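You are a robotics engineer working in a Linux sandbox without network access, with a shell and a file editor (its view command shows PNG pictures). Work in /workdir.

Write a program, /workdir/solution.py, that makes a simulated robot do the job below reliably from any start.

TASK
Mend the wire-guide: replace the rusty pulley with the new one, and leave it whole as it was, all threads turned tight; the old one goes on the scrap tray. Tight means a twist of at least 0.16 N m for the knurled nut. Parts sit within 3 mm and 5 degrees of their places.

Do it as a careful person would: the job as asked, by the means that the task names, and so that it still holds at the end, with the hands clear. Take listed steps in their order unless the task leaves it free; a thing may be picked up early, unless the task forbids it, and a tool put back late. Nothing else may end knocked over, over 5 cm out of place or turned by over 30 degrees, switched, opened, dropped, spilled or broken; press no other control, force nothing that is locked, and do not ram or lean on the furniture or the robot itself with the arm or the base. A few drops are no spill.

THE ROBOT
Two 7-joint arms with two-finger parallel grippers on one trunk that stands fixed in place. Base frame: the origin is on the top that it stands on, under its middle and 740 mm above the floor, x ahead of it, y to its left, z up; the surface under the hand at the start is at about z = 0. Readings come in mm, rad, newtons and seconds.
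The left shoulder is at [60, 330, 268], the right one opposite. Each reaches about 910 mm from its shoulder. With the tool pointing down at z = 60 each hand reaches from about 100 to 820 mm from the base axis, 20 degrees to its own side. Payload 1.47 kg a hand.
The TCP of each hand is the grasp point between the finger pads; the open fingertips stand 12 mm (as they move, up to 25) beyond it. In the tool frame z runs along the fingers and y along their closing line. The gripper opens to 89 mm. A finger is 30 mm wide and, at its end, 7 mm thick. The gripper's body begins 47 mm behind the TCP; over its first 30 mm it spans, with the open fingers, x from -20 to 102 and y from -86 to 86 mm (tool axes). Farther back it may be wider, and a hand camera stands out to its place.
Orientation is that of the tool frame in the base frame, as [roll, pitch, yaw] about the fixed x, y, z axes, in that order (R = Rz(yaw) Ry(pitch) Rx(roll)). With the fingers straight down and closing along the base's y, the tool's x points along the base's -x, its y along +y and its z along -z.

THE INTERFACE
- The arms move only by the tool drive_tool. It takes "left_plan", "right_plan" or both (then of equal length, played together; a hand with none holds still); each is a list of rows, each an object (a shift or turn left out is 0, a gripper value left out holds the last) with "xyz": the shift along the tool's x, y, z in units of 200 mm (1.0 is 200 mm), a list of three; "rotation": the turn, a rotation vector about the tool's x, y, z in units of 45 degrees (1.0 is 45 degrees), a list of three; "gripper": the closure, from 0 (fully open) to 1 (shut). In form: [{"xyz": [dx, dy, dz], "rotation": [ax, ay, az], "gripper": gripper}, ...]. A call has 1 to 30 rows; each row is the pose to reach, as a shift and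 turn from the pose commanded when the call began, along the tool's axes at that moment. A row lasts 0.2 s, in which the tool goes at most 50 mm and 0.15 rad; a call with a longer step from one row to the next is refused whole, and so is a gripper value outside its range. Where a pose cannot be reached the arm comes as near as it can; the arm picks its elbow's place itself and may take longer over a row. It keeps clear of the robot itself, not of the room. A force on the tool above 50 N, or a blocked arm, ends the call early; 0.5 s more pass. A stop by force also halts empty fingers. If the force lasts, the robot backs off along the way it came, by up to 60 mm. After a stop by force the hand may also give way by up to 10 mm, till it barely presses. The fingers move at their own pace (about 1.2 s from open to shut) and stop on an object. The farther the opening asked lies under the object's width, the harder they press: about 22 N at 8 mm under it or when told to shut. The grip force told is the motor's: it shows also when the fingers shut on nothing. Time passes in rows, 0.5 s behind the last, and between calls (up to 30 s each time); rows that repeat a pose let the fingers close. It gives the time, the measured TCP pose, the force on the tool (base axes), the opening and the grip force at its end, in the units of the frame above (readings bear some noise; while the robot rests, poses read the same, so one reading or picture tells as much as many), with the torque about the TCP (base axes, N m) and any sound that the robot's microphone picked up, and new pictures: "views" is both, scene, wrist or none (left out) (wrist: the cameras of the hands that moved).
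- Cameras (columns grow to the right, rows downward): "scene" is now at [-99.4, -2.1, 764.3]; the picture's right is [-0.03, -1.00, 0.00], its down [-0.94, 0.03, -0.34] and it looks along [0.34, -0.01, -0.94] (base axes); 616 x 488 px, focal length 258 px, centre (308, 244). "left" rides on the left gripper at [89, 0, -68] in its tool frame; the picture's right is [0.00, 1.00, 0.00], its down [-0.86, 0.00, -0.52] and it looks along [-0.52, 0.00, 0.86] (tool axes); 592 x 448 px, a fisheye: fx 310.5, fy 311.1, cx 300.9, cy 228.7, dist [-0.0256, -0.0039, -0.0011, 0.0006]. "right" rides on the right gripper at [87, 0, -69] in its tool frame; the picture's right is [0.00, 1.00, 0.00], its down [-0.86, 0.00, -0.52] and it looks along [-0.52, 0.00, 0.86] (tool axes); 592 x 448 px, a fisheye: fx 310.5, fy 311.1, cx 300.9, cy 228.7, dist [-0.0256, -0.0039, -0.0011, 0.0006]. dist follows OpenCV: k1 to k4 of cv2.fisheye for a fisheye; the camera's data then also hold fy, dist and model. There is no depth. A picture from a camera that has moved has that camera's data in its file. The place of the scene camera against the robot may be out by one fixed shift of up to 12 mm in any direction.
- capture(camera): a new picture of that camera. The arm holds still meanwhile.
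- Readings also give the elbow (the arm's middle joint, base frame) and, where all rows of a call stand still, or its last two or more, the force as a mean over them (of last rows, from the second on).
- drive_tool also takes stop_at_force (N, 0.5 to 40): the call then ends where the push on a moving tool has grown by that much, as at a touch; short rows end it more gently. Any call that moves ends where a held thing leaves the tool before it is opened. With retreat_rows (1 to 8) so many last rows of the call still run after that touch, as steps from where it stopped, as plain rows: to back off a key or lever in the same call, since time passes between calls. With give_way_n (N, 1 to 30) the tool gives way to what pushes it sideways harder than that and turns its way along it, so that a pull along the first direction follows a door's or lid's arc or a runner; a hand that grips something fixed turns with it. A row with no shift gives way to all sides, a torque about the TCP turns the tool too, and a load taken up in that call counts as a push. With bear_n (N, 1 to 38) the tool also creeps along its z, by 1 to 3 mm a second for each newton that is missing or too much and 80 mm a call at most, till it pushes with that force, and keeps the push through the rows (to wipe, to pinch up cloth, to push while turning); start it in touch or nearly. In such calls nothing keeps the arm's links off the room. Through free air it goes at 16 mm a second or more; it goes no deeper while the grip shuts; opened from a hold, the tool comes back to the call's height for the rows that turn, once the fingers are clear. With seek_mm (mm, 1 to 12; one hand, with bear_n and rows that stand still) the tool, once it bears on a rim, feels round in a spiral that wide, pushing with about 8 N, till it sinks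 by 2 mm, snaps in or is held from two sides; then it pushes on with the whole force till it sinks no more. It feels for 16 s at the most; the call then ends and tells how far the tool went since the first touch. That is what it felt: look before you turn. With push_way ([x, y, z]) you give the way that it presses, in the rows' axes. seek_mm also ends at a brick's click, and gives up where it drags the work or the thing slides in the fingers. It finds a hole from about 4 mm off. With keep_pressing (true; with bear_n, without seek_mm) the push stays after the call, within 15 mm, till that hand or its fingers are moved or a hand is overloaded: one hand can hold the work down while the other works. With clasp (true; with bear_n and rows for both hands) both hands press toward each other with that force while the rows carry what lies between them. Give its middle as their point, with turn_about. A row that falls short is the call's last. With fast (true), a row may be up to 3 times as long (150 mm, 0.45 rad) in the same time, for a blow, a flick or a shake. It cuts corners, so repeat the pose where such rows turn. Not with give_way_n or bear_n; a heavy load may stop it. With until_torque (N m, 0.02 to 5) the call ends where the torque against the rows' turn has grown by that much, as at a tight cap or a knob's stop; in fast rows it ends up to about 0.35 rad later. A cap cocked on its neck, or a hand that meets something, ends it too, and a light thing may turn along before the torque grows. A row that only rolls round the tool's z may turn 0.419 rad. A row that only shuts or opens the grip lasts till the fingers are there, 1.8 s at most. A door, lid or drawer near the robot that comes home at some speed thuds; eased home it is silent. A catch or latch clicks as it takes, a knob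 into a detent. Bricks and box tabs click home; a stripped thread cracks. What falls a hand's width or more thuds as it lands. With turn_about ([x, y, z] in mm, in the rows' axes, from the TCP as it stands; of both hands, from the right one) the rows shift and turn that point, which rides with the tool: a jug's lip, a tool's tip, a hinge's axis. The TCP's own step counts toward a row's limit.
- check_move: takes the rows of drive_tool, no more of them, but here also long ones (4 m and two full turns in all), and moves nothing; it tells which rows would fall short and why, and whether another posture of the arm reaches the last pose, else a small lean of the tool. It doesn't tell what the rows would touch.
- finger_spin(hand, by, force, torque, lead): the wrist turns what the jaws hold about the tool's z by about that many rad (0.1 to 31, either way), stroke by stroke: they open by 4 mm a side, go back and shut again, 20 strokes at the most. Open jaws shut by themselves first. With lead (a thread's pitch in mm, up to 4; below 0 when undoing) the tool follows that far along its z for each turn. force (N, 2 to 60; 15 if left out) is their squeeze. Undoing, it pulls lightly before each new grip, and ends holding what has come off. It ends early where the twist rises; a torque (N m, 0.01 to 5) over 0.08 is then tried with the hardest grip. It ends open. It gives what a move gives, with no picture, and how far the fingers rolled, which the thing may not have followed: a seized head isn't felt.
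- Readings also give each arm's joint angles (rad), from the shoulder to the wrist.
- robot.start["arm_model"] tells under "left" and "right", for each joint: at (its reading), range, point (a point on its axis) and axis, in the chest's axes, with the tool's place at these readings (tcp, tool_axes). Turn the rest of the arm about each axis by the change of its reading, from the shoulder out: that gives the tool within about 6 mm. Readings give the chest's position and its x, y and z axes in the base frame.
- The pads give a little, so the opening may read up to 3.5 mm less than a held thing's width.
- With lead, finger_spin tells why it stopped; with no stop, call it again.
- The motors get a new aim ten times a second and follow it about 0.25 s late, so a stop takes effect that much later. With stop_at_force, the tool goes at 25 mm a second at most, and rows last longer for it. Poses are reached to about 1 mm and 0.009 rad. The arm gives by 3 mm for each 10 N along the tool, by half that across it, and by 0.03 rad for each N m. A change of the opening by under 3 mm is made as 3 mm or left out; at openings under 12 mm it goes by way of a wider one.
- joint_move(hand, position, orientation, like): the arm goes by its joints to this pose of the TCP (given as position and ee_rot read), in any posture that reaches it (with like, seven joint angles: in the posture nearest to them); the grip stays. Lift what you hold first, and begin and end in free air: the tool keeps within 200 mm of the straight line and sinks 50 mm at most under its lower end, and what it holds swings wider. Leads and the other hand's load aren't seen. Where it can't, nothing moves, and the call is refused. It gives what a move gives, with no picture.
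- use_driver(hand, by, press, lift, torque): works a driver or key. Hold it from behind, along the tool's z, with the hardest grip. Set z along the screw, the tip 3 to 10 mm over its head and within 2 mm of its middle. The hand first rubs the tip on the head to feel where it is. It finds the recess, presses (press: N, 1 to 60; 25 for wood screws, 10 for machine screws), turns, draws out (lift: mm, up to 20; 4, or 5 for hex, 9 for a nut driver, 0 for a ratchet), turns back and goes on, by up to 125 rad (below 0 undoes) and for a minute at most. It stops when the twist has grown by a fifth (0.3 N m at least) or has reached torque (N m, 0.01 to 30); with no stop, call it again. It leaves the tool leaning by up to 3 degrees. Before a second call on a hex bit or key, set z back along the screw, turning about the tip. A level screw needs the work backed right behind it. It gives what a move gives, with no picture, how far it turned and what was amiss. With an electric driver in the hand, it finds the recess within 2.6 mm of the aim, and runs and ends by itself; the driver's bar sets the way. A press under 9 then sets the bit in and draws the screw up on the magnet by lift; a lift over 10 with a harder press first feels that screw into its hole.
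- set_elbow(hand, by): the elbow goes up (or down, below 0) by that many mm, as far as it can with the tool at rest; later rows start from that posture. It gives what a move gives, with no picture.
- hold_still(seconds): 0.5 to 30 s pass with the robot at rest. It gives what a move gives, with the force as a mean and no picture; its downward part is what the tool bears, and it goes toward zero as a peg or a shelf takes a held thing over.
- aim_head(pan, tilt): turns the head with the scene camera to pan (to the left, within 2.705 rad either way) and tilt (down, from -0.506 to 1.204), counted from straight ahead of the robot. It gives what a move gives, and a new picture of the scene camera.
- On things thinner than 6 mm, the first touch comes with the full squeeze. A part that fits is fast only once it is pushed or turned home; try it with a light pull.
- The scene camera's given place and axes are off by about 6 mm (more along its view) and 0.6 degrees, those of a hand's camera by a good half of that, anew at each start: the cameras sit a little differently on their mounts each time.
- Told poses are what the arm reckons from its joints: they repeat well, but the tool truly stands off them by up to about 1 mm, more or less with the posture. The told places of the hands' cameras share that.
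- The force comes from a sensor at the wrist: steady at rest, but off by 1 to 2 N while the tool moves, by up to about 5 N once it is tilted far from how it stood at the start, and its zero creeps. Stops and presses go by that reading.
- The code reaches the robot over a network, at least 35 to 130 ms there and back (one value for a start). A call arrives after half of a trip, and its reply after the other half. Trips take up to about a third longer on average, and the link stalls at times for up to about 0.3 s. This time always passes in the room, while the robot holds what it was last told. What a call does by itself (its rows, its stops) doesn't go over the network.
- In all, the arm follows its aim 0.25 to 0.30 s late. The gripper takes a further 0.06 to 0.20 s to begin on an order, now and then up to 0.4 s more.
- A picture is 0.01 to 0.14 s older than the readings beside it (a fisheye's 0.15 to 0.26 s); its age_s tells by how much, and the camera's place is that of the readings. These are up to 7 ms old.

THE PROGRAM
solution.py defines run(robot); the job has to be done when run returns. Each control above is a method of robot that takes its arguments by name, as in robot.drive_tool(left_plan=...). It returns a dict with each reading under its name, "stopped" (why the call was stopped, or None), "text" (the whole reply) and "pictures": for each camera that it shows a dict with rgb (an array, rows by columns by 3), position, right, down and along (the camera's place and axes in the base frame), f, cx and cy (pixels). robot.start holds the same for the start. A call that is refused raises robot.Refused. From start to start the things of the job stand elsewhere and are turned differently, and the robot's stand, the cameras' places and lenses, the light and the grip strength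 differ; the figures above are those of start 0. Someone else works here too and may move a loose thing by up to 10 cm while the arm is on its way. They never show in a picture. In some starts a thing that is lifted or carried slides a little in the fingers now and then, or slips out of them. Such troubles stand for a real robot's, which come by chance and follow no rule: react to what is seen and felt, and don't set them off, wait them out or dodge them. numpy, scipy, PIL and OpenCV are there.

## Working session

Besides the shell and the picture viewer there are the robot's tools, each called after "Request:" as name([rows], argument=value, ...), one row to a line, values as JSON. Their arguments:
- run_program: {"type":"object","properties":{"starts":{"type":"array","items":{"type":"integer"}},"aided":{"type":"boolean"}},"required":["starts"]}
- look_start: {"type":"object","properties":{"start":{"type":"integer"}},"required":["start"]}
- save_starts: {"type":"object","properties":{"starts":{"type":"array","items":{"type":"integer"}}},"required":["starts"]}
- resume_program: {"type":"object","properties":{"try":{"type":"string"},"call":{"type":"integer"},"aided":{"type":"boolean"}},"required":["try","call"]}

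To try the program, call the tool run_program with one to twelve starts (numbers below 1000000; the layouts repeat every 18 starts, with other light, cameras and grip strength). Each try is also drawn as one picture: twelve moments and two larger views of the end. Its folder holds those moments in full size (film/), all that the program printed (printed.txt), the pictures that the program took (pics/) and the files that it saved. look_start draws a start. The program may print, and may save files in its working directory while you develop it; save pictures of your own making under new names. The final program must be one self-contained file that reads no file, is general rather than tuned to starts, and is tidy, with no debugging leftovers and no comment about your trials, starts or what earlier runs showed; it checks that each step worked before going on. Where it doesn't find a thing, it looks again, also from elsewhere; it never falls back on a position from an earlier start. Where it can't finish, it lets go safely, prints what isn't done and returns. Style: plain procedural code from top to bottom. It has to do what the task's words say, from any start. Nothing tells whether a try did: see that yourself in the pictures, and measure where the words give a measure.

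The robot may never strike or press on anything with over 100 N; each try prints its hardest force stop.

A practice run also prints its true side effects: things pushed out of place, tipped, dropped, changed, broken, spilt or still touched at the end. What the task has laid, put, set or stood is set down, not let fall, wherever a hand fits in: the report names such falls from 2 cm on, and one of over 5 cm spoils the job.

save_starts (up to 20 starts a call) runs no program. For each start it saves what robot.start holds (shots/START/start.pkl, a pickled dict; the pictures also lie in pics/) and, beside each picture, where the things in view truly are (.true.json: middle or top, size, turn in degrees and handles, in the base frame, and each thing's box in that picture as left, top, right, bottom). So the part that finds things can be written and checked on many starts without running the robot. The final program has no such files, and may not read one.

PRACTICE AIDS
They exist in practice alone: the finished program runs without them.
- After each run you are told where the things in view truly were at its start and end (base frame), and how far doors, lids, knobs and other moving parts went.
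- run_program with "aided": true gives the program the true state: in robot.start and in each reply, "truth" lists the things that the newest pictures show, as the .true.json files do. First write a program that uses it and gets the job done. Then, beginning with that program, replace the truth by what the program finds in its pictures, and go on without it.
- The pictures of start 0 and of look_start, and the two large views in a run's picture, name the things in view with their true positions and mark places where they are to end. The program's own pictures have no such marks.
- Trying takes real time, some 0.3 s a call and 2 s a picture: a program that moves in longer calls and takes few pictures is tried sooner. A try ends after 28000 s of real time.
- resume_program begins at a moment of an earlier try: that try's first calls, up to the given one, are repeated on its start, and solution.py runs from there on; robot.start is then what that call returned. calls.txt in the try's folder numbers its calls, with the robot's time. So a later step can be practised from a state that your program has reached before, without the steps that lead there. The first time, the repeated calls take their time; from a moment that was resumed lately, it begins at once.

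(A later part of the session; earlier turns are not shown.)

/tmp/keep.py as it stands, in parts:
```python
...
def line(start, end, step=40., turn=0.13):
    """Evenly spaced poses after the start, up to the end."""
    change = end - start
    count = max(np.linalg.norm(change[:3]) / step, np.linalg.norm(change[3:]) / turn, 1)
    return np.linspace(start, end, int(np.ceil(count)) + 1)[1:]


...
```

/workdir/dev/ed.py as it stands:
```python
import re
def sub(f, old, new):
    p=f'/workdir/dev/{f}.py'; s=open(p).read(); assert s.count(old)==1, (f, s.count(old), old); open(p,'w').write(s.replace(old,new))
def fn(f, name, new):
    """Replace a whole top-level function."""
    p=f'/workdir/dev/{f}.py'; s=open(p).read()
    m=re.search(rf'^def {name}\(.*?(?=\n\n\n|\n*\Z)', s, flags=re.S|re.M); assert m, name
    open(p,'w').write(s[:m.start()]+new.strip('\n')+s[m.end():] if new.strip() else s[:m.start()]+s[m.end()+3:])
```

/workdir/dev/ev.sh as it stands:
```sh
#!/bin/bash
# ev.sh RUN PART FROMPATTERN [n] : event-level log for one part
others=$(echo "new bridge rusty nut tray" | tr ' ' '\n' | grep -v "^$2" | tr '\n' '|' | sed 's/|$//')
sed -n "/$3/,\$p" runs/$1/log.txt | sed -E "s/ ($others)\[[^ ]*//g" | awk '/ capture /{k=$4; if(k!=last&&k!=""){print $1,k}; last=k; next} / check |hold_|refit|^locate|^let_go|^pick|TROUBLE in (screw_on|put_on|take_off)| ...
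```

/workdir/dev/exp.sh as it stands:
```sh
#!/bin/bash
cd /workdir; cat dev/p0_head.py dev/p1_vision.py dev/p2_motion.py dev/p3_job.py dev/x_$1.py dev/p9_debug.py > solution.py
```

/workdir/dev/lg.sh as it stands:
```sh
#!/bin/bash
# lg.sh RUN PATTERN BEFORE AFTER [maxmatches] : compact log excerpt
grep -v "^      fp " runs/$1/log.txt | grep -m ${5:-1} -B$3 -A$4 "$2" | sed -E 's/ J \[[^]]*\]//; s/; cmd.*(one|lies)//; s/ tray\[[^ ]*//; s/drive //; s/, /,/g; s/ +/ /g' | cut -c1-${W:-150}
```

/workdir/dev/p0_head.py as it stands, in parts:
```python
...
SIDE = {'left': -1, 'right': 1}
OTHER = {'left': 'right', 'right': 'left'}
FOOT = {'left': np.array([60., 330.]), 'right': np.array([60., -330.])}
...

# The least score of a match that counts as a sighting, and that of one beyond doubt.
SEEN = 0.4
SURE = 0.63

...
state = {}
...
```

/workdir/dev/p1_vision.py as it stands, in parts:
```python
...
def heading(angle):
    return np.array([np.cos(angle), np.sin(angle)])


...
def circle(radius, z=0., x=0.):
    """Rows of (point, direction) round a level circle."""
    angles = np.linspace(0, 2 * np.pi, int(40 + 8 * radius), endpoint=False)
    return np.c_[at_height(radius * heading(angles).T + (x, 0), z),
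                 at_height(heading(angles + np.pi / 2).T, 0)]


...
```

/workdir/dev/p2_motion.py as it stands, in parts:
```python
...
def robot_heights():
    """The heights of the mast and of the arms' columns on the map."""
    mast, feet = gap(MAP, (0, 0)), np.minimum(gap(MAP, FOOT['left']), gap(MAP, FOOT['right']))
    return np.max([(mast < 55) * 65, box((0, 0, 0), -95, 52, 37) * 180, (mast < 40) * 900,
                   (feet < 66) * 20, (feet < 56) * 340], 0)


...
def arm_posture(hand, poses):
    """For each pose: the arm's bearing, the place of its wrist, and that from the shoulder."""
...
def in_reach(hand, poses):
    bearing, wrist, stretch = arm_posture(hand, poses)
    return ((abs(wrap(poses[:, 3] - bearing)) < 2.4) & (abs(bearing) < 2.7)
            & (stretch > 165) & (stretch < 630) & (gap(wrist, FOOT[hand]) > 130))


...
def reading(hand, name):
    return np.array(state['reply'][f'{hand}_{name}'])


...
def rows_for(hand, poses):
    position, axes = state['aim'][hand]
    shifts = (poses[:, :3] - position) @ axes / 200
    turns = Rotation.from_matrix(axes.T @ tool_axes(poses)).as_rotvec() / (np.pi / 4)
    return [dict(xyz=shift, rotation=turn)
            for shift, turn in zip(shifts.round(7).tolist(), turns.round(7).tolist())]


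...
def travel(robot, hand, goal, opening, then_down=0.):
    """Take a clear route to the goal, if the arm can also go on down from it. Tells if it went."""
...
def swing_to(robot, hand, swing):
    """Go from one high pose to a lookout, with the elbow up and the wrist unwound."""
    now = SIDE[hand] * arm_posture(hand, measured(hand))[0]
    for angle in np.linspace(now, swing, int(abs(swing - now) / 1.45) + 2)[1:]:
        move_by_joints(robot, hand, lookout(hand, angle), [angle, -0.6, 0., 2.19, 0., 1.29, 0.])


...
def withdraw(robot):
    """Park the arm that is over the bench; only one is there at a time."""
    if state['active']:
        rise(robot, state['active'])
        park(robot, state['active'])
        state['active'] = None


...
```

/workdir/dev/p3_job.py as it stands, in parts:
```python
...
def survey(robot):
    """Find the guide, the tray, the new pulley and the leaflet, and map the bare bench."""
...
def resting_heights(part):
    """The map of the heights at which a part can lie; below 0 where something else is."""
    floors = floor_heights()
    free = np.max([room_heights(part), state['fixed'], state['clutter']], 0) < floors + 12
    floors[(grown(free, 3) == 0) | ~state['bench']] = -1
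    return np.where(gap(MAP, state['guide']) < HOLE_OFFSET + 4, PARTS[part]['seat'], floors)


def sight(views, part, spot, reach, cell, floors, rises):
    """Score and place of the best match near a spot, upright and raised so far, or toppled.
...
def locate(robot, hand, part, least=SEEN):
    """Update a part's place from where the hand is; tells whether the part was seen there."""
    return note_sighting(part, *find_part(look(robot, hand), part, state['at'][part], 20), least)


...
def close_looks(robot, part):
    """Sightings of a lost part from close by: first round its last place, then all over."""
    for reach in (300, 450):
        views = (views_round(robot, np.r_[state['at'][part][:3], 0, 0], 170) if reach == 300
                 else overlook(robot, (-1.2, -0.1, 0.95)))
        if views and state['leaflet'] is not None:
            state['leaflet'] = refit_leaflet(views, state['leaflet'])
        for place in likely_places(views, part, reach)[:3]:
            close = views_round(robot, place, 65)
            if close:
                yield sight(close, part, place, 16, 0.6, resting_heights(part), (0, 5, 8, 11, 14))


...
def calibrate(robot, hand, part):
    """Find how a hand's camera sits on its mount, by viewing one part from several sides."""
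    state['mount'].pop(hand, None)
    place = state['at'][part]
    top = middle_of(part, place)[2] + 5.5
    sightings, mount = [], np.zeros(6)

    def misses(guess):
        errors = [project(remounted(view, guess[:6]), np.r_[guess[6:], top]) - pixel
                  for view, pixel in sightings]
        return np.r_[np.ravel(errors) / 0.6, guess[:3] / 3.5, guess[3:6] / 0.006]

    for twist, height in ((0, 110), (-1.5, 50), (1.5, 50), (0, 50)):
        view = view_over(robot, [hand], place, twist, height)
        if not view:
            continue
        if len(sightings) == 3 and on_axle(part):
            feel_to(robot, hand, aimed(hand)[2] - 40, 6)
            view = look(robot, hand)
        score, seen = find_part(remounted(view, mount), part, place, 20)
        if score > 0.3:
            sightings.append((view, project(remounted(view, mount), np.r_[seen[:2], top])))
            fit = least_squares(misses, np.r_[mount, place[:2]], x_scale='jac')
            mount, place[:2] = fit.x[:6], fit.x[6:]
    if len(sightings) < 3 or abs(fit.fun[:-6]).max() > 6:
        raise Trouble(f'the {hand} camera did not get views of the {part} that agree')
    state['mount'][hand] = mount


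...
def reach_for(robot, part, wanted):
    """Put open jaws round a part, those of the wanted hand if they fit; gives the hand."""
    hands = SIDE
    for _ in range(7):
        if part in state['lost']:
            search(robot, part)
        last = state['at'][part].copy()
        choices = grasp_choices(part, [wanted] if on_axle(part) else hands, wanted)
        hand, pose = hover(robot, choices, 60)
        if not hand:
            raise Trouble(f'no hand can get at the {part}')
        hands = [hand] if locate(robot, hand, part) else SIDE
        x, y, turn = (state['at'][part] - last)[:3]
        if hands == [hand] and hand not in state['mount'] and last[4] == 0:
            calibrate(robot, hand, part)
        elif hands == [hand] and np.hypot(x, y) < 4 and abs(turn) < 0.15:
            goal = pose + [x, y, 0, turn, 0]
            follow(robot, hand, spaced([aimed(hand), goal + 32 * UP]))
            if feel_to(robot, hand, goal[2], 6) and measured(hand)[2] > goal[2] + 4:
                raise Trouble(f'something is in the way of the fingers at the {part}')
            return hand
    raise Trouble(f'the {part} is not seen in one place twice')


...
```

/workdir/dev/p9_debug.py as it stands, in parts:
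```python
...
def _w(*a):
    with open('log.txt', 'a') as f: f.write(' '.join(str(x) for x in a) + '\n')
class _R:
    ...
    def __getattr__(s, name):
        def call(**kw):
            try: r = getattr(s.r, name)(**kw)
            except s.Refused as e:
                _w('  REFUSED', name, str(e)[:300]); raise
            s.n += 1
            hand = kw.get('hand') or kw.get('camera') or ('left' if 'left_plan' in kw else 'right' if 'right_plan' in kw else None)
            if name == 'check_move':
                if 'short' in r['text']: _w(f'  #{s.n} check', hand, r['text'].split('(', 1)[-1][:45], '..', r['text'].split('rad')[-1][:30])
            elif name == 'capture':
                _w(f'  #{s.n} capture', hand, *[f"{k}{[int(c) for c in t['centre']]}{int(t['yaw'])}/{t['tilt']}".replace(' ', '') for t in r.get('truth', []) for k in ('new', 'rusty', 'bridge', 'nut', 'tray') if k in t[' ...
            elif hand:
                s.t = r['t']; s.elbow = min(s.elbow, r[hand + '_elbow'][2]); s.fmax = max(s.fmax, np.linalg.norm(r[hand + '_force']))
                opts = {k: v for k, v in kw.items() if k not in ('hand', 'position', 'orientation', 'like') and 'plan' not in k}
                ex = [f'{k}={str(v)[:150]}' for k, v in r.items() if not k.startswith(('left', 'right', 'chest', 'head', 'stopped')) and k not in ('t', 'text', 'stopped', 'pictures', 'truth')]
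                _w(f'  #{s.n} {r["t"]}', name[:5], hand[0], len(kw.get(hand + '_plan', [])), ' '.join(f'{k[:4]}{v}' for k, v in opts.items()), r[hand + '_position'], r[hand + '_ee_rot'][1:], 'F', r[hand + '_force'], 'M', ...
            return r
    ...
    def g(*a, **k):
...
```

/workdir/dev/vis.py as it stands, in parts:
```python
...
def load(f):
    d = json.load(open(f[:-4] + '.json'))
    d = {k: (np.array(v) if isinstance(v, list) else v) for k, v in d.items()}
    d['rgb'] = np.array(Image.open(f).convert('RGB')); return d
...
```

```bash
cd /workdir && cat > /tmp/e.py <<'EOF'
import sys; sys.path.insert(0,'dev')
from ed import *
f='dev/p3_job.py'
sub(f,"""            if close:
                yield sight(close, part, place, 16, 0.6, resting_heights(part), (0, 5, 8, 11, 14))
""","""            rises = (0, 5, 8, 11, 14) if all(view['doubt'] < 2 for view in close) else [0]
            if close:
                yield sight(close, part, place, 16, 0.6, resting_heights(part), rises)
""")
sub(f,"""        hands = [hand] if locate(robot, hand, part) else SIDE
        x, y, turn = (state['at'][part] - last)[:3]
        if hands == [hand] and hand not in state['mount'] and last[4] == 0:
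            calibrate(robot, hand, part)
        elif hands == [hand] and np.hypot(x, y) < 4 and abs(turn) < 0.15:
""","""        seen = locate(robot, hand, part, SEEN if hand in state['mount'] else GLIMPSED)
        hands = [hand] if seen else SIDE
        x, y, turn = (state['at'][part] - last)[:3]
        if seen and hand not in state['mount'] and last[4] == 0:
            calibrate(robot, hand, part)
        elif seen and np.hypot(x, y) < 4 and abs(turn) < 0.15:
""")
sub(f,"        if score > 0.3:\n            sightings","        if score > GLIMPSED:\n            sightings")
sub('dev/p0_head.py',"""# The least score of a match that counts as a sighting, and that of one beyond doubt.
SEEN = 0.4
""","""# The least score of a match: by a camera not yet calibrated, for a sighting, and beyond doubt.
GLIMPSED = 0.3
SEEN = 0.4
""")
EOF
python3 /tmp/e.py && dev/exp.sh dropjob && python3 -c "import solution" && cat dev/ev.sh dev/lg.sh
```

```text
Traceback (most recent call last):
  File "/tmp/e.py", line 4, in <module>
    sub(f,"""            if close:
    ~~~^^^^^^^^^^^^^^^^^^^^^^^^^^^
  File "/workdir/dev/ed.py", line 3, in sub
    p=f'/workdir/dev/{f}.py'; s=open(p).read(); assert s.count(old)==1, (f, s.count(old), old); open(p,'w').write(s.replace(old,new))
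                                ~~~~^^^
FileNotFoundError: [Errno 2] No such file or directory: '/workdir/dev/dev/p3_job.py.py'
```

```bash
cd /workdir && sed -i "s#f='dev/p3_job.py'#f='p3_job'#; s#'dev/p0_head.py'#'p0_head'#" /tmp/e.py && python3 /tmp/e.py && dev/exp.sh dropjob && python3 -c "import solution" && cat dev/ev.sh dev/lg.sh
```

```text
#!/bin/bash
# ev.sh RUN PART FROMPATTERN [n] : event-level log for one part
others=$(echo "new bridge rusty nut tray" | tr ' ' '\n' | grep -v "^$2" | tr '\n' '|' | sed 's/|$//')
sed -n "/$3/,\$p" runs/$1/log.txt | sed -E "s/ ($others)\[[^ ]*//g" | awk '/ capture /{k=$4; if(k!=last&&k!=""){print $1,k}; last=k; next} / check |hold_|refit|^locate|^let_go|^pick|TROUBLE in (screw_on|put_on|take_off)|grip \[/{next} /#[0-9]/{ if(/TOUCH|left the tool|limit/) print; next} {print}' | sed -E 's/; cmd.*//; s/ F .* w / w /; s/, /,/g; s/ +/ /g; s/drive //; s/stops so far.*//' | cut -c1-${W:-130} | head -${4:-60}
#!/bin/bash
# lg.sh RUN PATTERN BEFORE AFTER [maxmatches] : compact log excerpt
grep -v "^      fp " runs/$1/log.txt | grep -m ${5:-1} -B$3 -A$4 "$2" | sed -E 's/ J \[[^]]*\]//; s/; cmd.*(one|lies)//; s/ tray\[[^ ]*//; s/drive //; s/, /,/g; s/ +/ /g' | cut -c1-${W:-150}
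```

Request:
run_program(starts=[19,20,22,23,25,26], aided=true)

```text
start 19: the program ran to its end; ended at 1619 s after 1594 calls; force stops 0; side effects: wh nut on the floor; blank setup leaflet was pushed out of place; picture: runs/022_start19/film.png
truly, at the start (base frame, mm): new pulley middle [459.0, -135.0, 7.0], turned -164.0 degrees; pulley bridge middle [380.0, 6.0, 77.0], turned 90.0 degrees; knurled nut middle [380.0, -20.0, 92.0], turned 90.0 degrees; rusty pulley middle [380.0, -20.0, 65.0], turned 90.0 degrees; scrap tray middle [399.0, 328.0, 14.0], turned -130.0 degrees; leaflet middle [203.0, -9.0, 133.0], turned 93.0 degrees
truly, at the end (base frame, mm): pulley spacer middle [380.0, -20.0, 52.0], turned 90.0 degrees; new pulley middle [459.0, -135.0, 7.0], turned -164.0 degrees; pulley bridge middle [380.0, 6.0, 77.0], turned 90.0 degrees; rusty pulley middle [380.0, -20.0, 65.0], turned 90.0 degrees; scrap tray middle [399.0, 328.0, 14.0], turned -130.0 degrees; leaflet middle [209.0, -12.0, 133.0], turned 92.0 degrees; guide wheel carton middle [5.0, -450.0, 25.0], turned 98.0 degrees
Could not take the nut off: test drop
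Could not take the nut off: the nut slipped out of the fingers
Could not take the nut off: the left arm did not get where it was sent
Could not take the nut off: the nut is not to be seen
Could not take the nut off: the nut is not to be seen
Could not take the nut off: the nut is not to be seen
Could not take the nut off: the nut is not to be seen
Not done: take the nut off; take the bridge off; put the rusty pulley on the tray; put the new pulley on; put the bridge back; screw the nut on tight
calls 1594 t 1618.9 cpu 240 elbow 347.0 fmax 4

start 20: the program ran to its end; ended at 606 s after 432 calls; force stops 0; side effects: none; picture: runs/022_start20/film.png
truly, at the start (base frame, mm): new pulley middle [197.0, 252.0, 7.0], turned 9.0 degrees; pulley bridge middle [120.0, 44.0, 77.0], turned -90.0 degrees; knurled nut middle [120.0, 70.0, 92.0], turned -90.0 degrees; rusty pulley middle [120.0, 70.0, 65.0], turned -90.0 degrees; scrap tray middle [177.0, -170.0, 14.0], turned 121.0 degrees; leaflet middle [407.0, 115.0, 133.0], turned -99.0 degrees; guide wheel carton middle [495.0, 500.0, 25.0], turned -82.0 degrees
truly, at the end (base frame, mm): pulley spacer middle [120.0, 70.0, 52.0], turned -90.0 degrees; new pulley middle [120.0, 70.0, 65.0], turned 24.0 degrees; pulley bridge middle [120.0, 44.0, 77.0], turned 90.0 degrees; knurled nut middle [120.0, 70.0, 92.0], turned -85.0 degrees; rusty pulley middle [180.0, -167.0, 11.0], turned -107.0 degrees; scrap tray middle [177.0, -170.0, 14.0], turned 121.0 degrees; leaflet middle [415.0, 114.0, 133.0], turned -97.0 degrees
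Could not take the nut off: test drop
Could not take the bridge off: test drop
The wire-guide is mended; the nut was turned to 0.29 N m.
calls 432 t 605.5 cpu 61 elbow 443.0 fmax 5

start 22: the program ran to its end; ended at 1198 s after 1252 calls; force stops 0; side effects: none; picture: runs/022_start22/film.png
truly, at the start (base frame, mm): new pulley middle [91.0, 210.0, 7.0], turned -124.0 degrees; pulley bridge middle [170.0, -56.0, 77.0], turned -90.0 degrees; knurled nut middle [170.0, -30.0, 92.0], turned -90.0 degrees; rusty pulley middle [170.0, -30.0, 65.0], turned -90.0 degrees; scrap tray middle [269.0, -331.0, 14.0], turned 11.0 degrees; leaflet middle [418.0, 15.0, 133.0], turned -94.0 degrees; clamp strap middle [420.0, -470.0, 6.0], turned -93.0 degrees
truly, at the end (base frame, mm): 
Could not take the nut off: test drop
Could not take the bridge off: test drop
Could not put the rusty pulley on the tray: the rusty pulley slipped out of the fingers
Could not put the bridge back: the fingers missed the bridge
The wire-guide is mended; the nut was turned to 0.26 N m.
calls 1252 t 1197.8 cpu 179 elbow 479.1 fmax 8

start 23: the program ran to its end; ended at 888 s after 718 calls; force stops 0; side effects: none; picture: runs/022_start23/film.png
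truly, at the start (base frame, mm): new pulley middle [261.0, 227.0, 7.0], turned 148.0 degrees; pulley bridge middle [170.0, 44.0, 77.0], turned -90.0 degrees; knurled nut middle [170.0, 70.0, 92.0], turned -90.0 degrees; rusty pulley middle [170.0, 70.0, 65.0], turned -90.0 degrees; scrap tray middle [193.0, -172.0, 14.0], turned 36.0 degrees; leaflet middle [441.0, 74.0, 133.0], turned -97.0 degrees; guide wheel carton middle [545.0, 500.0, 25.0], turned -82.0 degrees; clamp strap middle [420.0, -370.0, 6.0], turned -93.0 degrees
truly, at the end (base frame, mm): new pulley middle [170.0, 70.0, 65.0], turned 165.0 degrees; pulley bridge middle [170.0, 44.0, 77.0], turned -90.0 degrees; knurled nut middle [170.0, 70.0, 92.0], turned 36.0 degrees; rusty pulley middle [197.0, -174.0, 11.0], turned -109.0 degrees; scrap tray middle [193.0, -172.0, 14.0], turned 36.0 degrees; leaflet middle [450.0, 73.0, 133.0], turned -96.0 degrees
Could not take the nut off: test drop
Could not take the bridge off: test drop
The wire-guide is mended; the nut was turned to 0.27 N m.
calls 718 t 888.3 cpu 124 elbow 219.1 fmax 22

start 25: the program ran to its end; ended at 763 s after 698 calls; force stops 0; side effects: none; picture: runs/022_start25/film.png
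truly, at the start (base frame, mm): new pulley middle [135.0, 166.0, 7.0], turned 85.0 degrees; pulley bridge middle [170.0, 44.0, 77.0], turned -90.0 degrees; knurled nut middle [170.0, 70.0, 92.0], turned -90.0 degrees; rusty pulley middle [170.0, 70.0, 65.0], turned -90.0 degrees; scrap tray middle [75.0, -155.0, 14.0], turned -110.0 degrees; leaflet middle [431.0, 184.0, 133.0], turned -98.0 degrees; guide wheel carton middle [545.0, 500.0, 25.0], turned -82.0 degrees
truly, at the end (base frame, mm): new pulley middle [170.0, 70.0, 65.0], turned 84.0 degrees; pulley bridge middle [170.0, 44.0, 77.0], turned -90.0 degrees; knurled nut middle [170.0, 70.0, 92.0], turned -129.0 degrees; rusty pulley middle [74.0, -152.0, 11.0], turned -81.0 degrees; scrap tray middle [75.0, -155.0, 14.0], turned -110.0 degrees; leaflet middle [441.0, 186.0, 133.0], turned -95.0 degrees
Could not take the nut off: test drop
Could not take the bridge off: test drop
The wire-guide is mended; the nut was turned to 0.26 N m.
calls 698 t 762.9 cpu 81 elbow 382.0 fmax 7

start 26: the program ran to its end; ended at 724 s after 3871 calls; force stops 0; side effects: wh nut is still touched; picture: runs/022_start26/film.png
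truly, at the start (base frame, mm): new pulley middle [274.0, 150.0, 7.0], turned 87.0 degrees; pulley bridge middle [170.0, 144.0, 77.0], turned -90.0 degrees; knurled nut middle [170.0, 170.0, 92.0], turned -90.0 degrees; rusty pulley middle [170.0, 170.0, 65.0], turned -90.0 degrees; scrap tray middle [164.0, -157.0, 14.0], turned 7.0 degrees; leaflet middle [474.0, 164.0, 133.0], turned -80.0 degrees; guide wheel carton middle [545.0, 600.0, 25.0], turned -82.0 degrees
truly, at the end (base frame, mm): new pulley middle [274.0, 150.0, 7.0], turned 87.0 degrees; pulley bridge middle [170.0, 144.0, 77.0], turned -90.0 degrees; knurled nut middle [171.0, 209.0, 116.0], turned 88.0 degrees; rusty pulley middle [170.0, 170.0, 65.0], turned -90.0 degrees; scrap tray middle [164.0, -157.0, 14.0], turned 7.0 degrees; leaflet middle [474.0, 164.0, 133.0], turned -80.0 degrees
Could not take the nut off: test drop
Could not take the nut off: the right arm did not get where it was sent
Could not take the nut off: the right arm did not get where it was sent
While letting go: there is no free place for the nut
Could not take the nut off: there is no free place for the nut
While letting go: there is no free place for the nut
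Could not take the nut off: there is no free place for the nut
While letting go: there is no free place for the nut
Could not take the nut off: there is no free place for the nut
While letting go: there is no free place for the nut
Could not raise the hand: the right arm did not get where it was sent
Not done: take the nut off; take the bridge off; put the rusty pulley on the tray; put the new pulley on; put the bridge back; screw the nut on tight
calls 3871 t 723.9 cpu 42 elbow 470.9 fmax 3
```

```bash
cd /workdir && W=170 dev/ev.sh 022_start26 nut "test drop" 40; echo; W=200 dev/lg.sh 022_start26 "did not get" 5 2 2
```

```text
TROUBLE in pick test drop
take_off nut
search nut
TROUBLE in search the right arm did not get where it was sent
TROUBLE in pick the right arm did not get where it was sent
take_off nut
search nut
#271 nut[169,210,56]88/0
 sight nut 3 0.79 [168.97 210.14 0. 46. 0. ]
 found nut 0.88 [168.17 209.74 0. 46. 0. ]
lay_aside right right
TROUBLE in lay_aside the right arm did not get where it was sent
lay_aside right right
TROUBLE in lay_aside there is no free place for the nut
take_off nut
lay_aside right right
TROUBLE in lay_aside there is no free place for the nut
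lay_aside right right
TROUBLE in lay_aside there is no free place for the nut
take_off nut
lay_aside right right
TROUBLE in lay_aside there is no free place for the nut
lay_aside right right
TROUBLE in lay_aside there is no free place for the nut
take_off nut
lay_aside right right
TROUBLE in lay_aside there is no free place for the nut
lay_aside right right
TROUBLE in lay_aside there is no free place for the nut

 #262 check right row 6: the arm would meet the other arm; shor .. ; another posture of the arm r
 #263 check right row 7: the arm would meet the other arm; shor .. ; another posture of the arm r
 #264 check right row 7: the arm would meet the other arm; shor .. ; another posture of the arm r
 #266 209.8 r 14 [209.8,206.6,139.4] [0.004,1.772] F [0.1,-0.3,-0.3] M -0.01 w 60.0 0.0 
 #267 212.7 r 13 [174.7,227.4,170.8] [0.119,0.539] F [-0.2,0.5,1.1] M 0.0 w 60.0 0.4 the arm was blocked (arm near the other arm) stops so far=1
TROUBLE in search the right arm did not get where it was sent
TROUBLE in pick the right arm did not get where it was sent
TROUBLE in take_off the right arm did not get where it was sent
let_go
```

```bash
cd /workdir && W=170 dev/ev.sh 022_start19 nut "test drop" 50; echo; W=200 dev/lg.sh 022_start19 "did not get" 5 2 1
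```

```text
TROUBLE in pick test drop
take_off nut
search nut
#123 nut[347,-379,10]135/180
 sight nut 3 0.23 [398.8 106.29 -3.2 46. 1.57]
 sight nut 3 0.30 [ 299.43 -192.7 3.2 0. 1.57]
 sight nut 3 0.22 [401.96 -53.49 2.2 46. 1.57]
 sight nut 3 0.76 [ 346.95 -384.24 0. 0. 3.14]
 found nut 0.53 [ 346.95 -378.84 0. 0. 3.14]
 found nut 0.51 [ 346.95 -379.04 0. 0. 3.14]
lay_aside left left
 #241 409.9 l 14 [502.9,24.7,57.3] [-1.201,-1.566] w 12.8 0.0 J [ 0.5 -0.4 -1.3 0.4] the held thing left the tool
TROUBLE in lay_aside the nut slipped out of the fingers
take_off nut
search nut
#250 nut[1761,-2575,-728]41/51
 sight nut 3 0.20 [426.12 116.17 0. 8. 3.14]
 sight nut 3 0.24 [ 305.62 -206.05 2.8 0. 0.89]
 sight nut 3 0.19 [365.13 104.6 -1.8 46. 0.89]
 sight nut 3 0.18 [ 444.28 -135.53 0. 14. 0. ]
 sight nut 3 0.20 [ 450.13 -149.15 0. 14. 0. ]
TROUBLE in search the left arm did not get where it was sent
TROUBLE in pick the left arm did not get where it was sent
take_off nut
search nut
 sight nut 3 0.22 [423.67 115.91 0. 8. 3.14]
 sight nut 3 0.30 [ 302.02 -197.39 -3. 0. 1.57]
 sight nut 3 0.23 [365.36 104.93 -1.8 46. 0.89]
 sight nut 3 0.28 [ 455.39 -155.05 0. 0. 1.57]
 sight nut 3 0.27 [132.37 445.94 0. 0. 0.89]
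 sight nut 3 0.22 [ 459.28 -106.74 3.2 0. 1.57]
TROUBLE in search the nut is not to be seen
TROUBLE in pick the nut is not to be seen
take_off nut
search nut
 sight nut 3 0.31 [423. 112.01 0. 8. 3.14]
 sight nut 3 0.24 [ 302.26 -195. 3. 0. 0.89]
 sight nut 3 0.29 [ 307.55 -201.39 3.2 0. 1.57]
 sight nut 3 0.28 [ 456.07 -154.96 0. 0. 1.57]
 sight nut 3 0.32 [ 449.52 -124.24 0. 0. 3.14]
 sight nut 3 0.26 [131.64 445.65 0. 0. 0.89]
TROUBLE in search the nut is not to be seen
TROUBLE in pick the nut is not to be seen
take_off nut
search nut
 sight nut 3 0.20 [424.37 114.18 0. 8. 3.14]
 sight nut 3 0.25 [ 302.12 -194.92 2.8 0. 0.89]
 sight nut 3 0.29 [293.7 186.79 0.2 0. 1.57]
 sight nut 3 0.20 [ 455.25 -105.38 -3. 0. 1.57]
 sight nut 3 0.21 [ 453.26 -151.72 0. 14. 0. ]

 #404 619.2 l 15 [458.1,-160.1,93.1] [0.002,0.792] F [-0.3,0.1,0.4] M 0.02 w 60.0 0.1 
 #406 capture left new[459,-135,7]-164/0 bridge[380,6,77]90/0 nut[1761,-2575,-728]41/51 rusty[380,-20,65]90/0
 sight nut 3 0.20 [ 450.13 -149.15 0. 14. 0. ]
 #408 624.6 l 14 [285.4,162.1,171.2] [0.241,0.505] F [-0.1,0.6,-0.3] M 0.04 w 60.0 0.1 
 #409 627.7 l 13 [160.0,394.0,88.9] [0.426,0.307] F [0.2,0.3,-0.2] M 0.03 w 60.0 0.1 the arm was blocked (forearm on something outside) the left forearm leant on something,up to 73 N= hardest press of
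TROUBLE in search the left arm did not get where it was sent
TROUBLE in pick the left arm did not get where it was sent
TROUBLE in take_off the left arm did not get where it was sent
```

View /workdir/runs/022_start19/film.png

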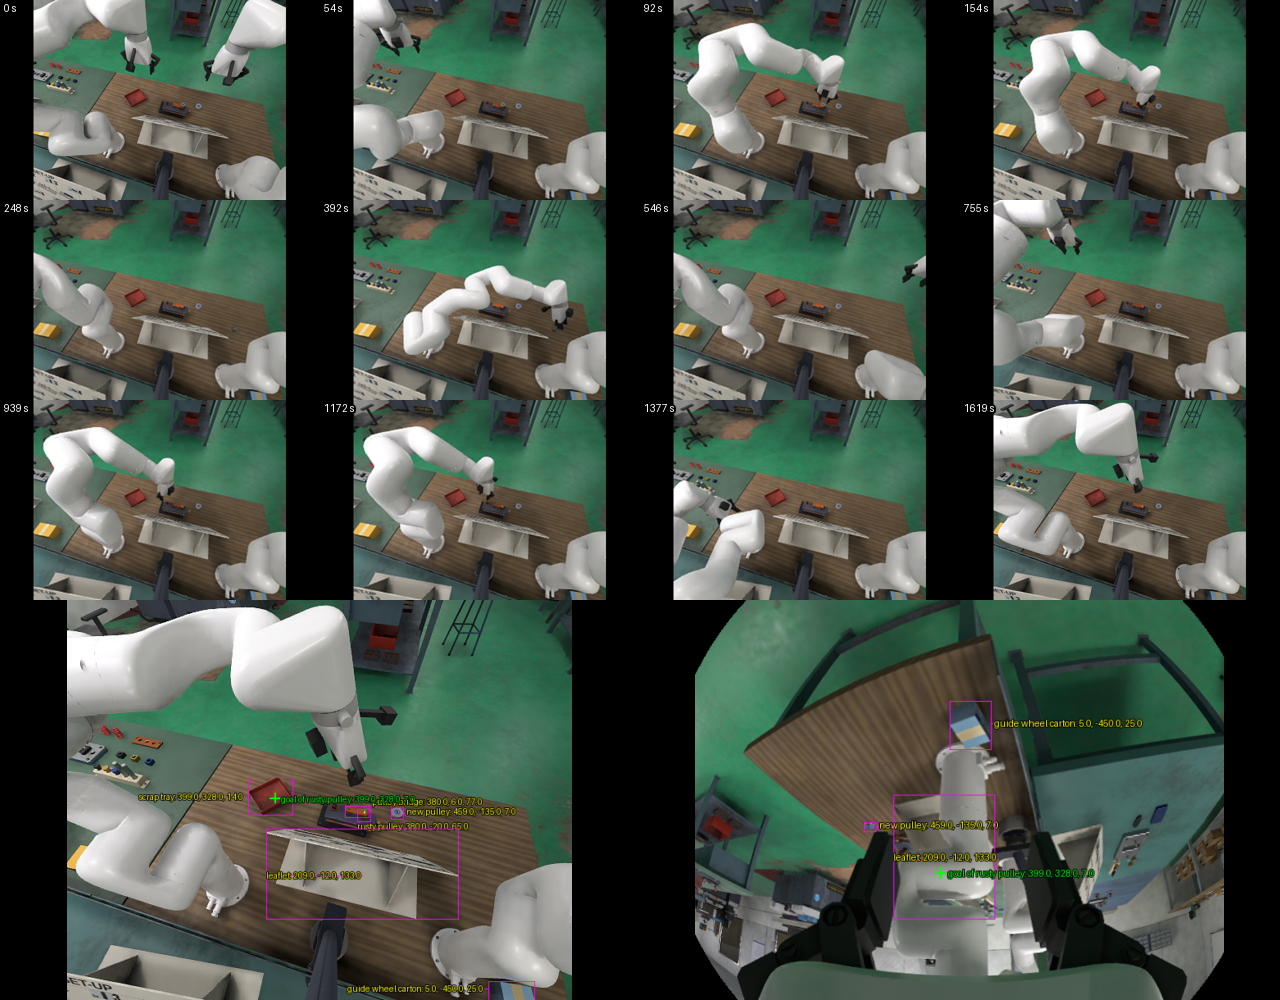

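```bash
cd /workdir && grep -E "#40[789] " runs/022_start19/log.txt | cut -c1-330; echo; grep -n "lay_aside right" runs/022_start26/log.txt | head -2; awk '/^lay_aside right/{c++} c>=1' runs/022_start26/log.txt | head -14 | cut -c1-230; echo ...; grep -B8 -m1 "^lay_aside right" runs/022_start26/log.txt | cut -c1-200; tail -5 runs/022_start26/log.txt | cut -c1-250
```

```text
  #408 624.6 drive l 14  [285.4, 162.1, 171.2] [0.241, 0.505] F [-0.1, 0.6, -0.3] M 0.04 w 60.0 0.1 J [ 1.3 -0.8 -0.3  1.3] 
  #409 627.7 drive l 13  [160.0, 394.0, 88.9] [0.426, 0.307] F [0.2, 0.3, -0.2] M 0.03 w 60.0 0.1 J [ 0.5 -1.1 -0.8  0.7] the arm was blocked (forearm on something outside); cmd is now the measured one the left forearm leant on something, up to 73 N= hardest press of base, trunk or arm so far=72 N stops so far=1

316:lay_aside right right
322:lay_aside right right
lay_aside right right
  #317 294.9 drive r 13  [169.8, 212.0, 119.4] [-0.011, 1.569] F [0.2, 0.0, 0.0] M -0.02 w 28.1 28.3 J [ 1.1  0.3 -0.1 -0.1] the arm was blocked (arm near the other arm); cmd is now the measured one stops so far=2
TROUBLE in lay_aside the right arm did not get where it was sent
TROUBLE in take_off the right arm did not get where it was sent
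let_go
  #318 296.4 drive r 5 stop25 [169.6, 210.7, 133.6] [-0.004, 1.569] F [-0.1, -0.1, -0.9] M -0.02 w 28.1 28.1 J [ 1.1  0.3 -0.1 -0.1]  stops so far=2
lay_aside right right
  #319 check right row 1: the arm would meet the other arm; shor .. ; another posture of the arm r
  #320 check right row 1: the arm would meet the other arm; shor .. ; another posture of the arm r
  #321 check right row 1: the arm would meet the other arm; shor .. ; another posture of the arm r
  #322 check right row 1: the arm would meet the other arm; shor .. ; another posture of the arm r
  #323 check right row 1: the arm would meet the other arm; shor .. ; another posture of the arm r
  #324 check right row 1: the arm would meet the other arm; shor .. ; another posture of the arm r
  #325 check right row 1: the arm would meet the other arm; shor .. ; another posture of the arm r
...
  #309 286.5 drive r 15  [170.0, 211.2, 133.1] [-0.003, 1.569] F [0.0, 0.1, -0.1] M -0.02 w 40.1 0.1 J [ 1.2  0.2 -0.1 -0.1]  stops so far=1
locate right nut 0.4
  #311 capture right new[274,150,7]87/0 bridge[170,144,77]-90/0 nut[169,210,56]88/0 rusty[170,170,65]-90/0 tray[164,-157,14]7/0
    found nut 0.88 [168.17 209.74   0.    46.     0.  ]
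  #312 288.6 drive r 1  [168.4, 210.7, 105.6] [-0.003, 1.569] F [0.0, 0.0, -0.3] M -0.02 w 40.1 0.0 J [ 1.2  0.2 -0.1 -0.1]  stops so far=1
  #313 290.6 drive r 4 stop6 [169.2, 211.7, 73.3] [-0.003, 1.569] F [-0.1, 0.1, -0.3] M -0.02 w 40.1 0.1 J [ 1.2  0.2 -0.2 -0.1]  stops so far=1
  #314 292.0 drive r 1  [169.2, 211.7, 73.4] [-0.003, 1.569] F [-0.1, 0.1, 0.0] M -0.02 w 28.1 28.2 J [ 1.2  0.2 -0.2 -0.1]  stops so far=1
  #315 293.2 drive r 2 stop20 [169.5, 211.1, 85.5] [-0.005, 1.569] F [0.1, -0.1, -1.0] M -0.01 w 28.1 28.2 J [ 1.2  0.2 -0.1 -0.1]  stops so far=1
lay_aside right right
  #3866 check right row 1: the arm would meet the other arm; shor .. ; another posture of the arm r
  #3867 check right row 1: the arm would meet the other arm; shor .. ; another posture of the arm r
  #3868 check right row 1: the arm would meet the other arm; shor .. ; another posture of the arm r
  #3869 check right row 1: the arm would meet the other arm; shor .. ; another posture of the arm r
  #3871 723.9 drive r 14  [169.6, 210.6, 133.4] [-0.004, 1.569] F [-0.7, -0.1, -1.0] M -0.01 w 28.1 28.2 J [ 1.1  0.3 -0.1 -0.1]  stops so far=2
```

View /workdir/runs/022_start26/film.png

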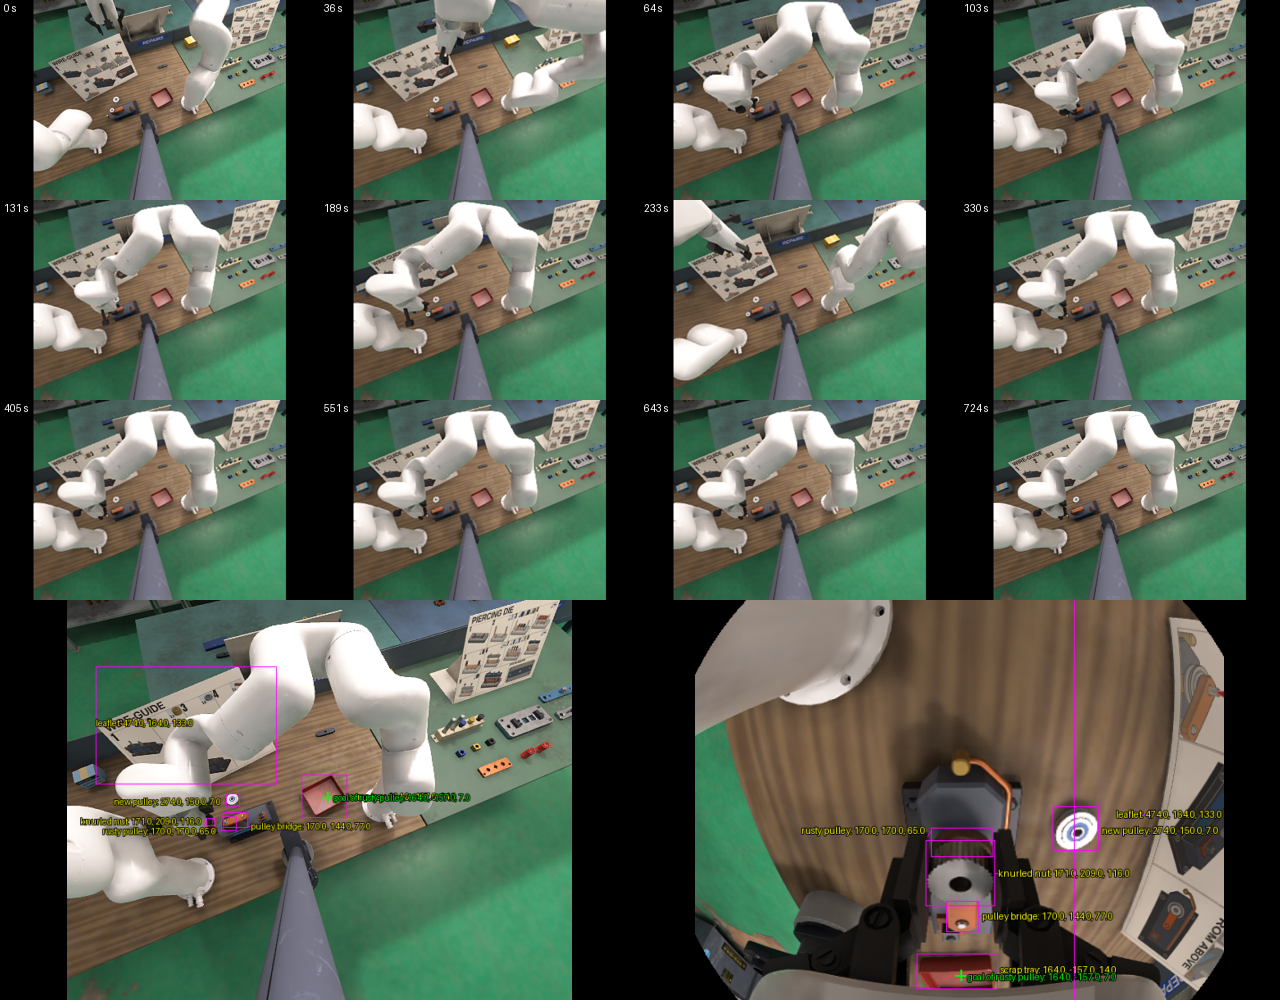

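```bash
cd /workdir && cat > dev/x_guard.py <<'EOF'


def run(robot):
    import pickle
    state.clear()
    state.update(reply=robot.start, aim={}, mount={}, at={}, held=None, active=None, leaflet=None, lost=set(), fixed=robot_heights())
    survey(robot)
    out = []
    rng = np.random.default_rng(1)
    for hand in ('right', 'left'):
        state['active'] = hand
        swing_to(robot, hand, 0.9)
        f = FOOT[OTHER[hand]]
        for i in range(500):
            a = rng.uniform(-0.1, 1.9) * -SIDE[hand]; r = rng.uniform(130, 250)
            p = np.r_[f + r * heading(a), rng.uniform(25, 260), 0, 0]
            p[3] = arm_posture(hand, p)[0] + rng.uniform(-2.3, 2.3)
            if not in_reach(hand, p[None])[0]: continue
            via = p.copy(); via[:2] = f + 300 * heading(-SIDE[hand] * 1.0)
            t = robot.check_move(**{f'{hand}_plan': rows_for(hand, np.array([via, p]))})['text']
            out.append((hand, p, t))
        withdraw(robot)
    pickle.dump(out, open('guard.pkl', 'wb'))
    hand = state['active'] = 'left'
    swing_to(robot, hand, 0.)
    def show(tag): _w(tag, reading(hand, 'elbow'), reading(hand, 'joint angles'), state['reply']['t'])
    for goal in ([300, -150, 200, -1.1, 0], [200, 60, 200, -1.1, 0], [280, 400, 200, 0.3, 0], [300, -150, 200, -1.1, 0.3], [300, -100, 200, 0.6, 0.6], [200, 60, 200, -1.1, 0], [200, 380, 150, 0.3, -0.45]):
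        ok = travel(robot, hand, np.array(goal, float), 60); show(f'at {goal} {ok}')
        state['reply'] = robot.set_elbow(hand=hand, by=200); show('   raised'); _w(state['reply']['text'][:200])
EOF
dev/exp.sh guard; sed -i "s/for k in ('new', 'rusty', 'bridge', 'nut', 'tray')/for k in ('new', 'rusty', 'bridge', 'nut', 'tray', 'leaflet')/" dev/p9_debug.py; sed -i "s/'J', np.round(r\[hand + '_joint angles'\], 1)\[::2\],/'J', np.round(r[hand + '_joint angles'], 1)[::2], 'E', np.int32(r[hand + '_elbow']),/" dev/p9_debug.py; sed -i 's/new bridge rusty nut tray/new bridge rusty nut tray leaflet/' dev/ev.sh; sed -i 's/s\/ tray\\\[\[^ \]\*\/\//s\/ (tray|leaflet)\\[[^ ]*\/\/g; s\/ E \\[[^]]*\\]\/\//' dev/lg.sh; cat dev/lg.sh; dev/exp.sh guard
```

```text
#!/bin/bash
# lg.sh RUN PATTERN BEFORE AFTER [maxmatches] : compact log excerpt
grep -v "^      fp " runs/$1/log.txt | grep -m ${5:-1} -B$3 -A$4 "$2" | sed -E 's/ J \[[^]]*\]//; s/; cmd.*(one|lies)//; s/ (tray|leaflet)\[[^ ]*//g; s/ E \[[^]]*\]//; s/drive //; s/, /,/g; s/ +/ /g' | cut -c1-${W:-150}
```

Request:
run_program(starts=[22], aided=true)

```text
start 22: the program ran to its end; ended at 191 s after 1026 calls; force stops 0; side effects: none; picture: runs/023_start22/film.png
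truly, at the start (base frame, mm): new pulley middle [91.0, 210.0, 7.0], turned -124.0 degrees; pulley bridge middle [170.0, -56.0, 77.0], turned -90.0 degrees; knurled nut middle [170.0, -30.0, 92.0], turned -90.0 degrees; rusty pulley middle [170.0, -30.0, 65.0], turned -90.0 degrees; scrap tray middle [269.0, -331.0, 14.0], turned 11.0 degrees; leaflet middle [418.0, 15.0, 133.0], turned -94.0 degrees; clamp strap middle [420.0, -470.0, 6.0], turned -93.0 degrees
truly, at the end (base frame, mm): new pulley middle [91.0, 210.0, 7.0], turned -124.0 degrees; pulley bridge middle [170.0, -56.0, 77.0], turned -90.0 degrees; knurled nut middle [170.0, -30.0, 92.0], turned -90.0 degrees; rusty pulley middle [170.0, -30.0, 65.0], turned -90.0 degrees; scrap tray middle [269.0, -331.0, 14.0], turned 11.0 degrees; guide wheel carton middle [545.0, 400.0, 25.0], turned -82.0 degrees; leaflet middle [418.0, 15.0, 133.0], turned -94.0 degrees
calls 1026 t 191.0 cpu 7 elbow 494.0 fmax 1
```

```bash
cd /workdir && grep -E "^at |raised" runs/023_start22/log.txt | cut -c1-200; grep -A1 -m2 raised runs/023_start22/log.txt | tail -1; cat > /tmp/g.py <<'EOF'
import pickle, numpy as np, cv2
out=pickle.load(open('runs/023_start22/guard.pkl','rb'))
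print([t for h,p,t in out if 'short' in t][0][:300])
im=np.full((440,1300,3),255,np.uint8)
for h,p,t in out:
    f=np.array([60,330 if h=='right' else -330]); bad='short' in t
    cam=p[:2]+100*np.array([np.cos(p[3]),np.sin(p[3])])
    r=np.linalg.norm(p[:2]-f); rc=np.linalg.norm(cam-f)
    col=(0,0,255) if 'other arm' in t else (255,0,0) if bad else (0,160,0)
    o=0 if h=='right' else 650
    if rc>170: cv2.circle(im,(o+int((r-120)*2),430-int(p[2]*1.5)),3,col,-1)
    if r>165: cv2.circle(im,(o+300+int(rc),430-int(p[2]*1.5)),3,col,-1)
for o in (0,650):
    for v in (140,160,180,200,220): cv2.putText(im,str(v),(o+(v-120)*2-12,12),0,0.4,(0,0,0)); cv2.line(im,(o+(v-120)*2,15),(o+(v-120)*2,440),(200,200,200))
    for v in (50,100,150,200,250): cv2.putText(im,str(v),(o+300+v-12,12),0,0.4,(0,0,0)); cv2.line(im,(o+300+v,15),(o+300+v,440),(200,200,200))
cv2.imwrite('/tmp/g.png',im)
EOF
python3 /tmp/g.py
```

```text
at [300, -150, 200, -1.1, 0] True [149.  237.8 536.9] [ 0.57  0.29  0.59  1.82 -0.18  1.09  0.13] 155.9
   raised [149.  237.  535.9] [ 0.57  0.29  0.59  1.81 -0.18  1.09  0.14] 156.8
at [200, 60, 200, -1.1, 0] True [-60. 384. 535.] [ 0.59 -0.61  0.45  2.62  0.28  1.1  -0.26] 160.1
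   raised [-34.9 398.9 540.8] [ 0.76 -0.57  0.3   2.62  0.18  1.07 -0.17] 161.2
at [280, 400, 200, 0.3, 0] True [-133.   307.1  494. ] [-0.15 -0.89 -0.14  2.81 -0.11  1.22  0.1 ] 165.7
   raised [-133.   308.1  494.2] [-0.15 -0.89 -0.14  2.81 -0.11  1.22  0.1 ] 166.5
at [300, -150, 200, -1.1, 0.3] True [ 99.9 271.  557.2] [ 0.61  0.07  0.5   2.15 -0.06  0.63  0.06] 173.8
   raised [ 99.9 271.  557.2] [ 0.61  0.07  0.5   2.15 -0.06  0.63  0.06] 174.8
at [300, -100, 200, 0.6, 0.6] True [109.1 217.8 539.8] [ 1.03  0.25  0.3   1.88 -0.65  1.33  2.2 ] 179.5
   raised [108.8 218.9 539.9] [ 1.03  0.25  0.3   1.88 -0.65  1.33  2.2 ] 180.4
at [200, 60, 200, -1.1, 0] True [ 17.9 430.1 545.1] [ 1.15 -0.55 -0.06  2.63 -0.03  1.06  0.02] 184.5
   raised [ 17.9 430.1 545.1] [ 1.15 -0.55 -0.06  2.63 -0.03  1.06  0.02] 185.4
at [200, 380, 150, 0.3, -0.45] True [-100.9  392.8  509.9] [ 0.22 -0.77 -0.53  2.82 -0.27  1.48  0.29] 189.9
   raised [-88.  336.9 526.2] [-0.04 -0.69 -0.27  2.83 -0.14  1.44  0.13] 191.0
t: 161.2
right hand would fall short: row 2 (row 2: the arm would meet the other arm; short by 39.0 mm and 0.0 rad; no clear posture reaches the last pose from here; it does with the tool turned by [0.349, 0.384, 0.0] rad about the base axes)
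```

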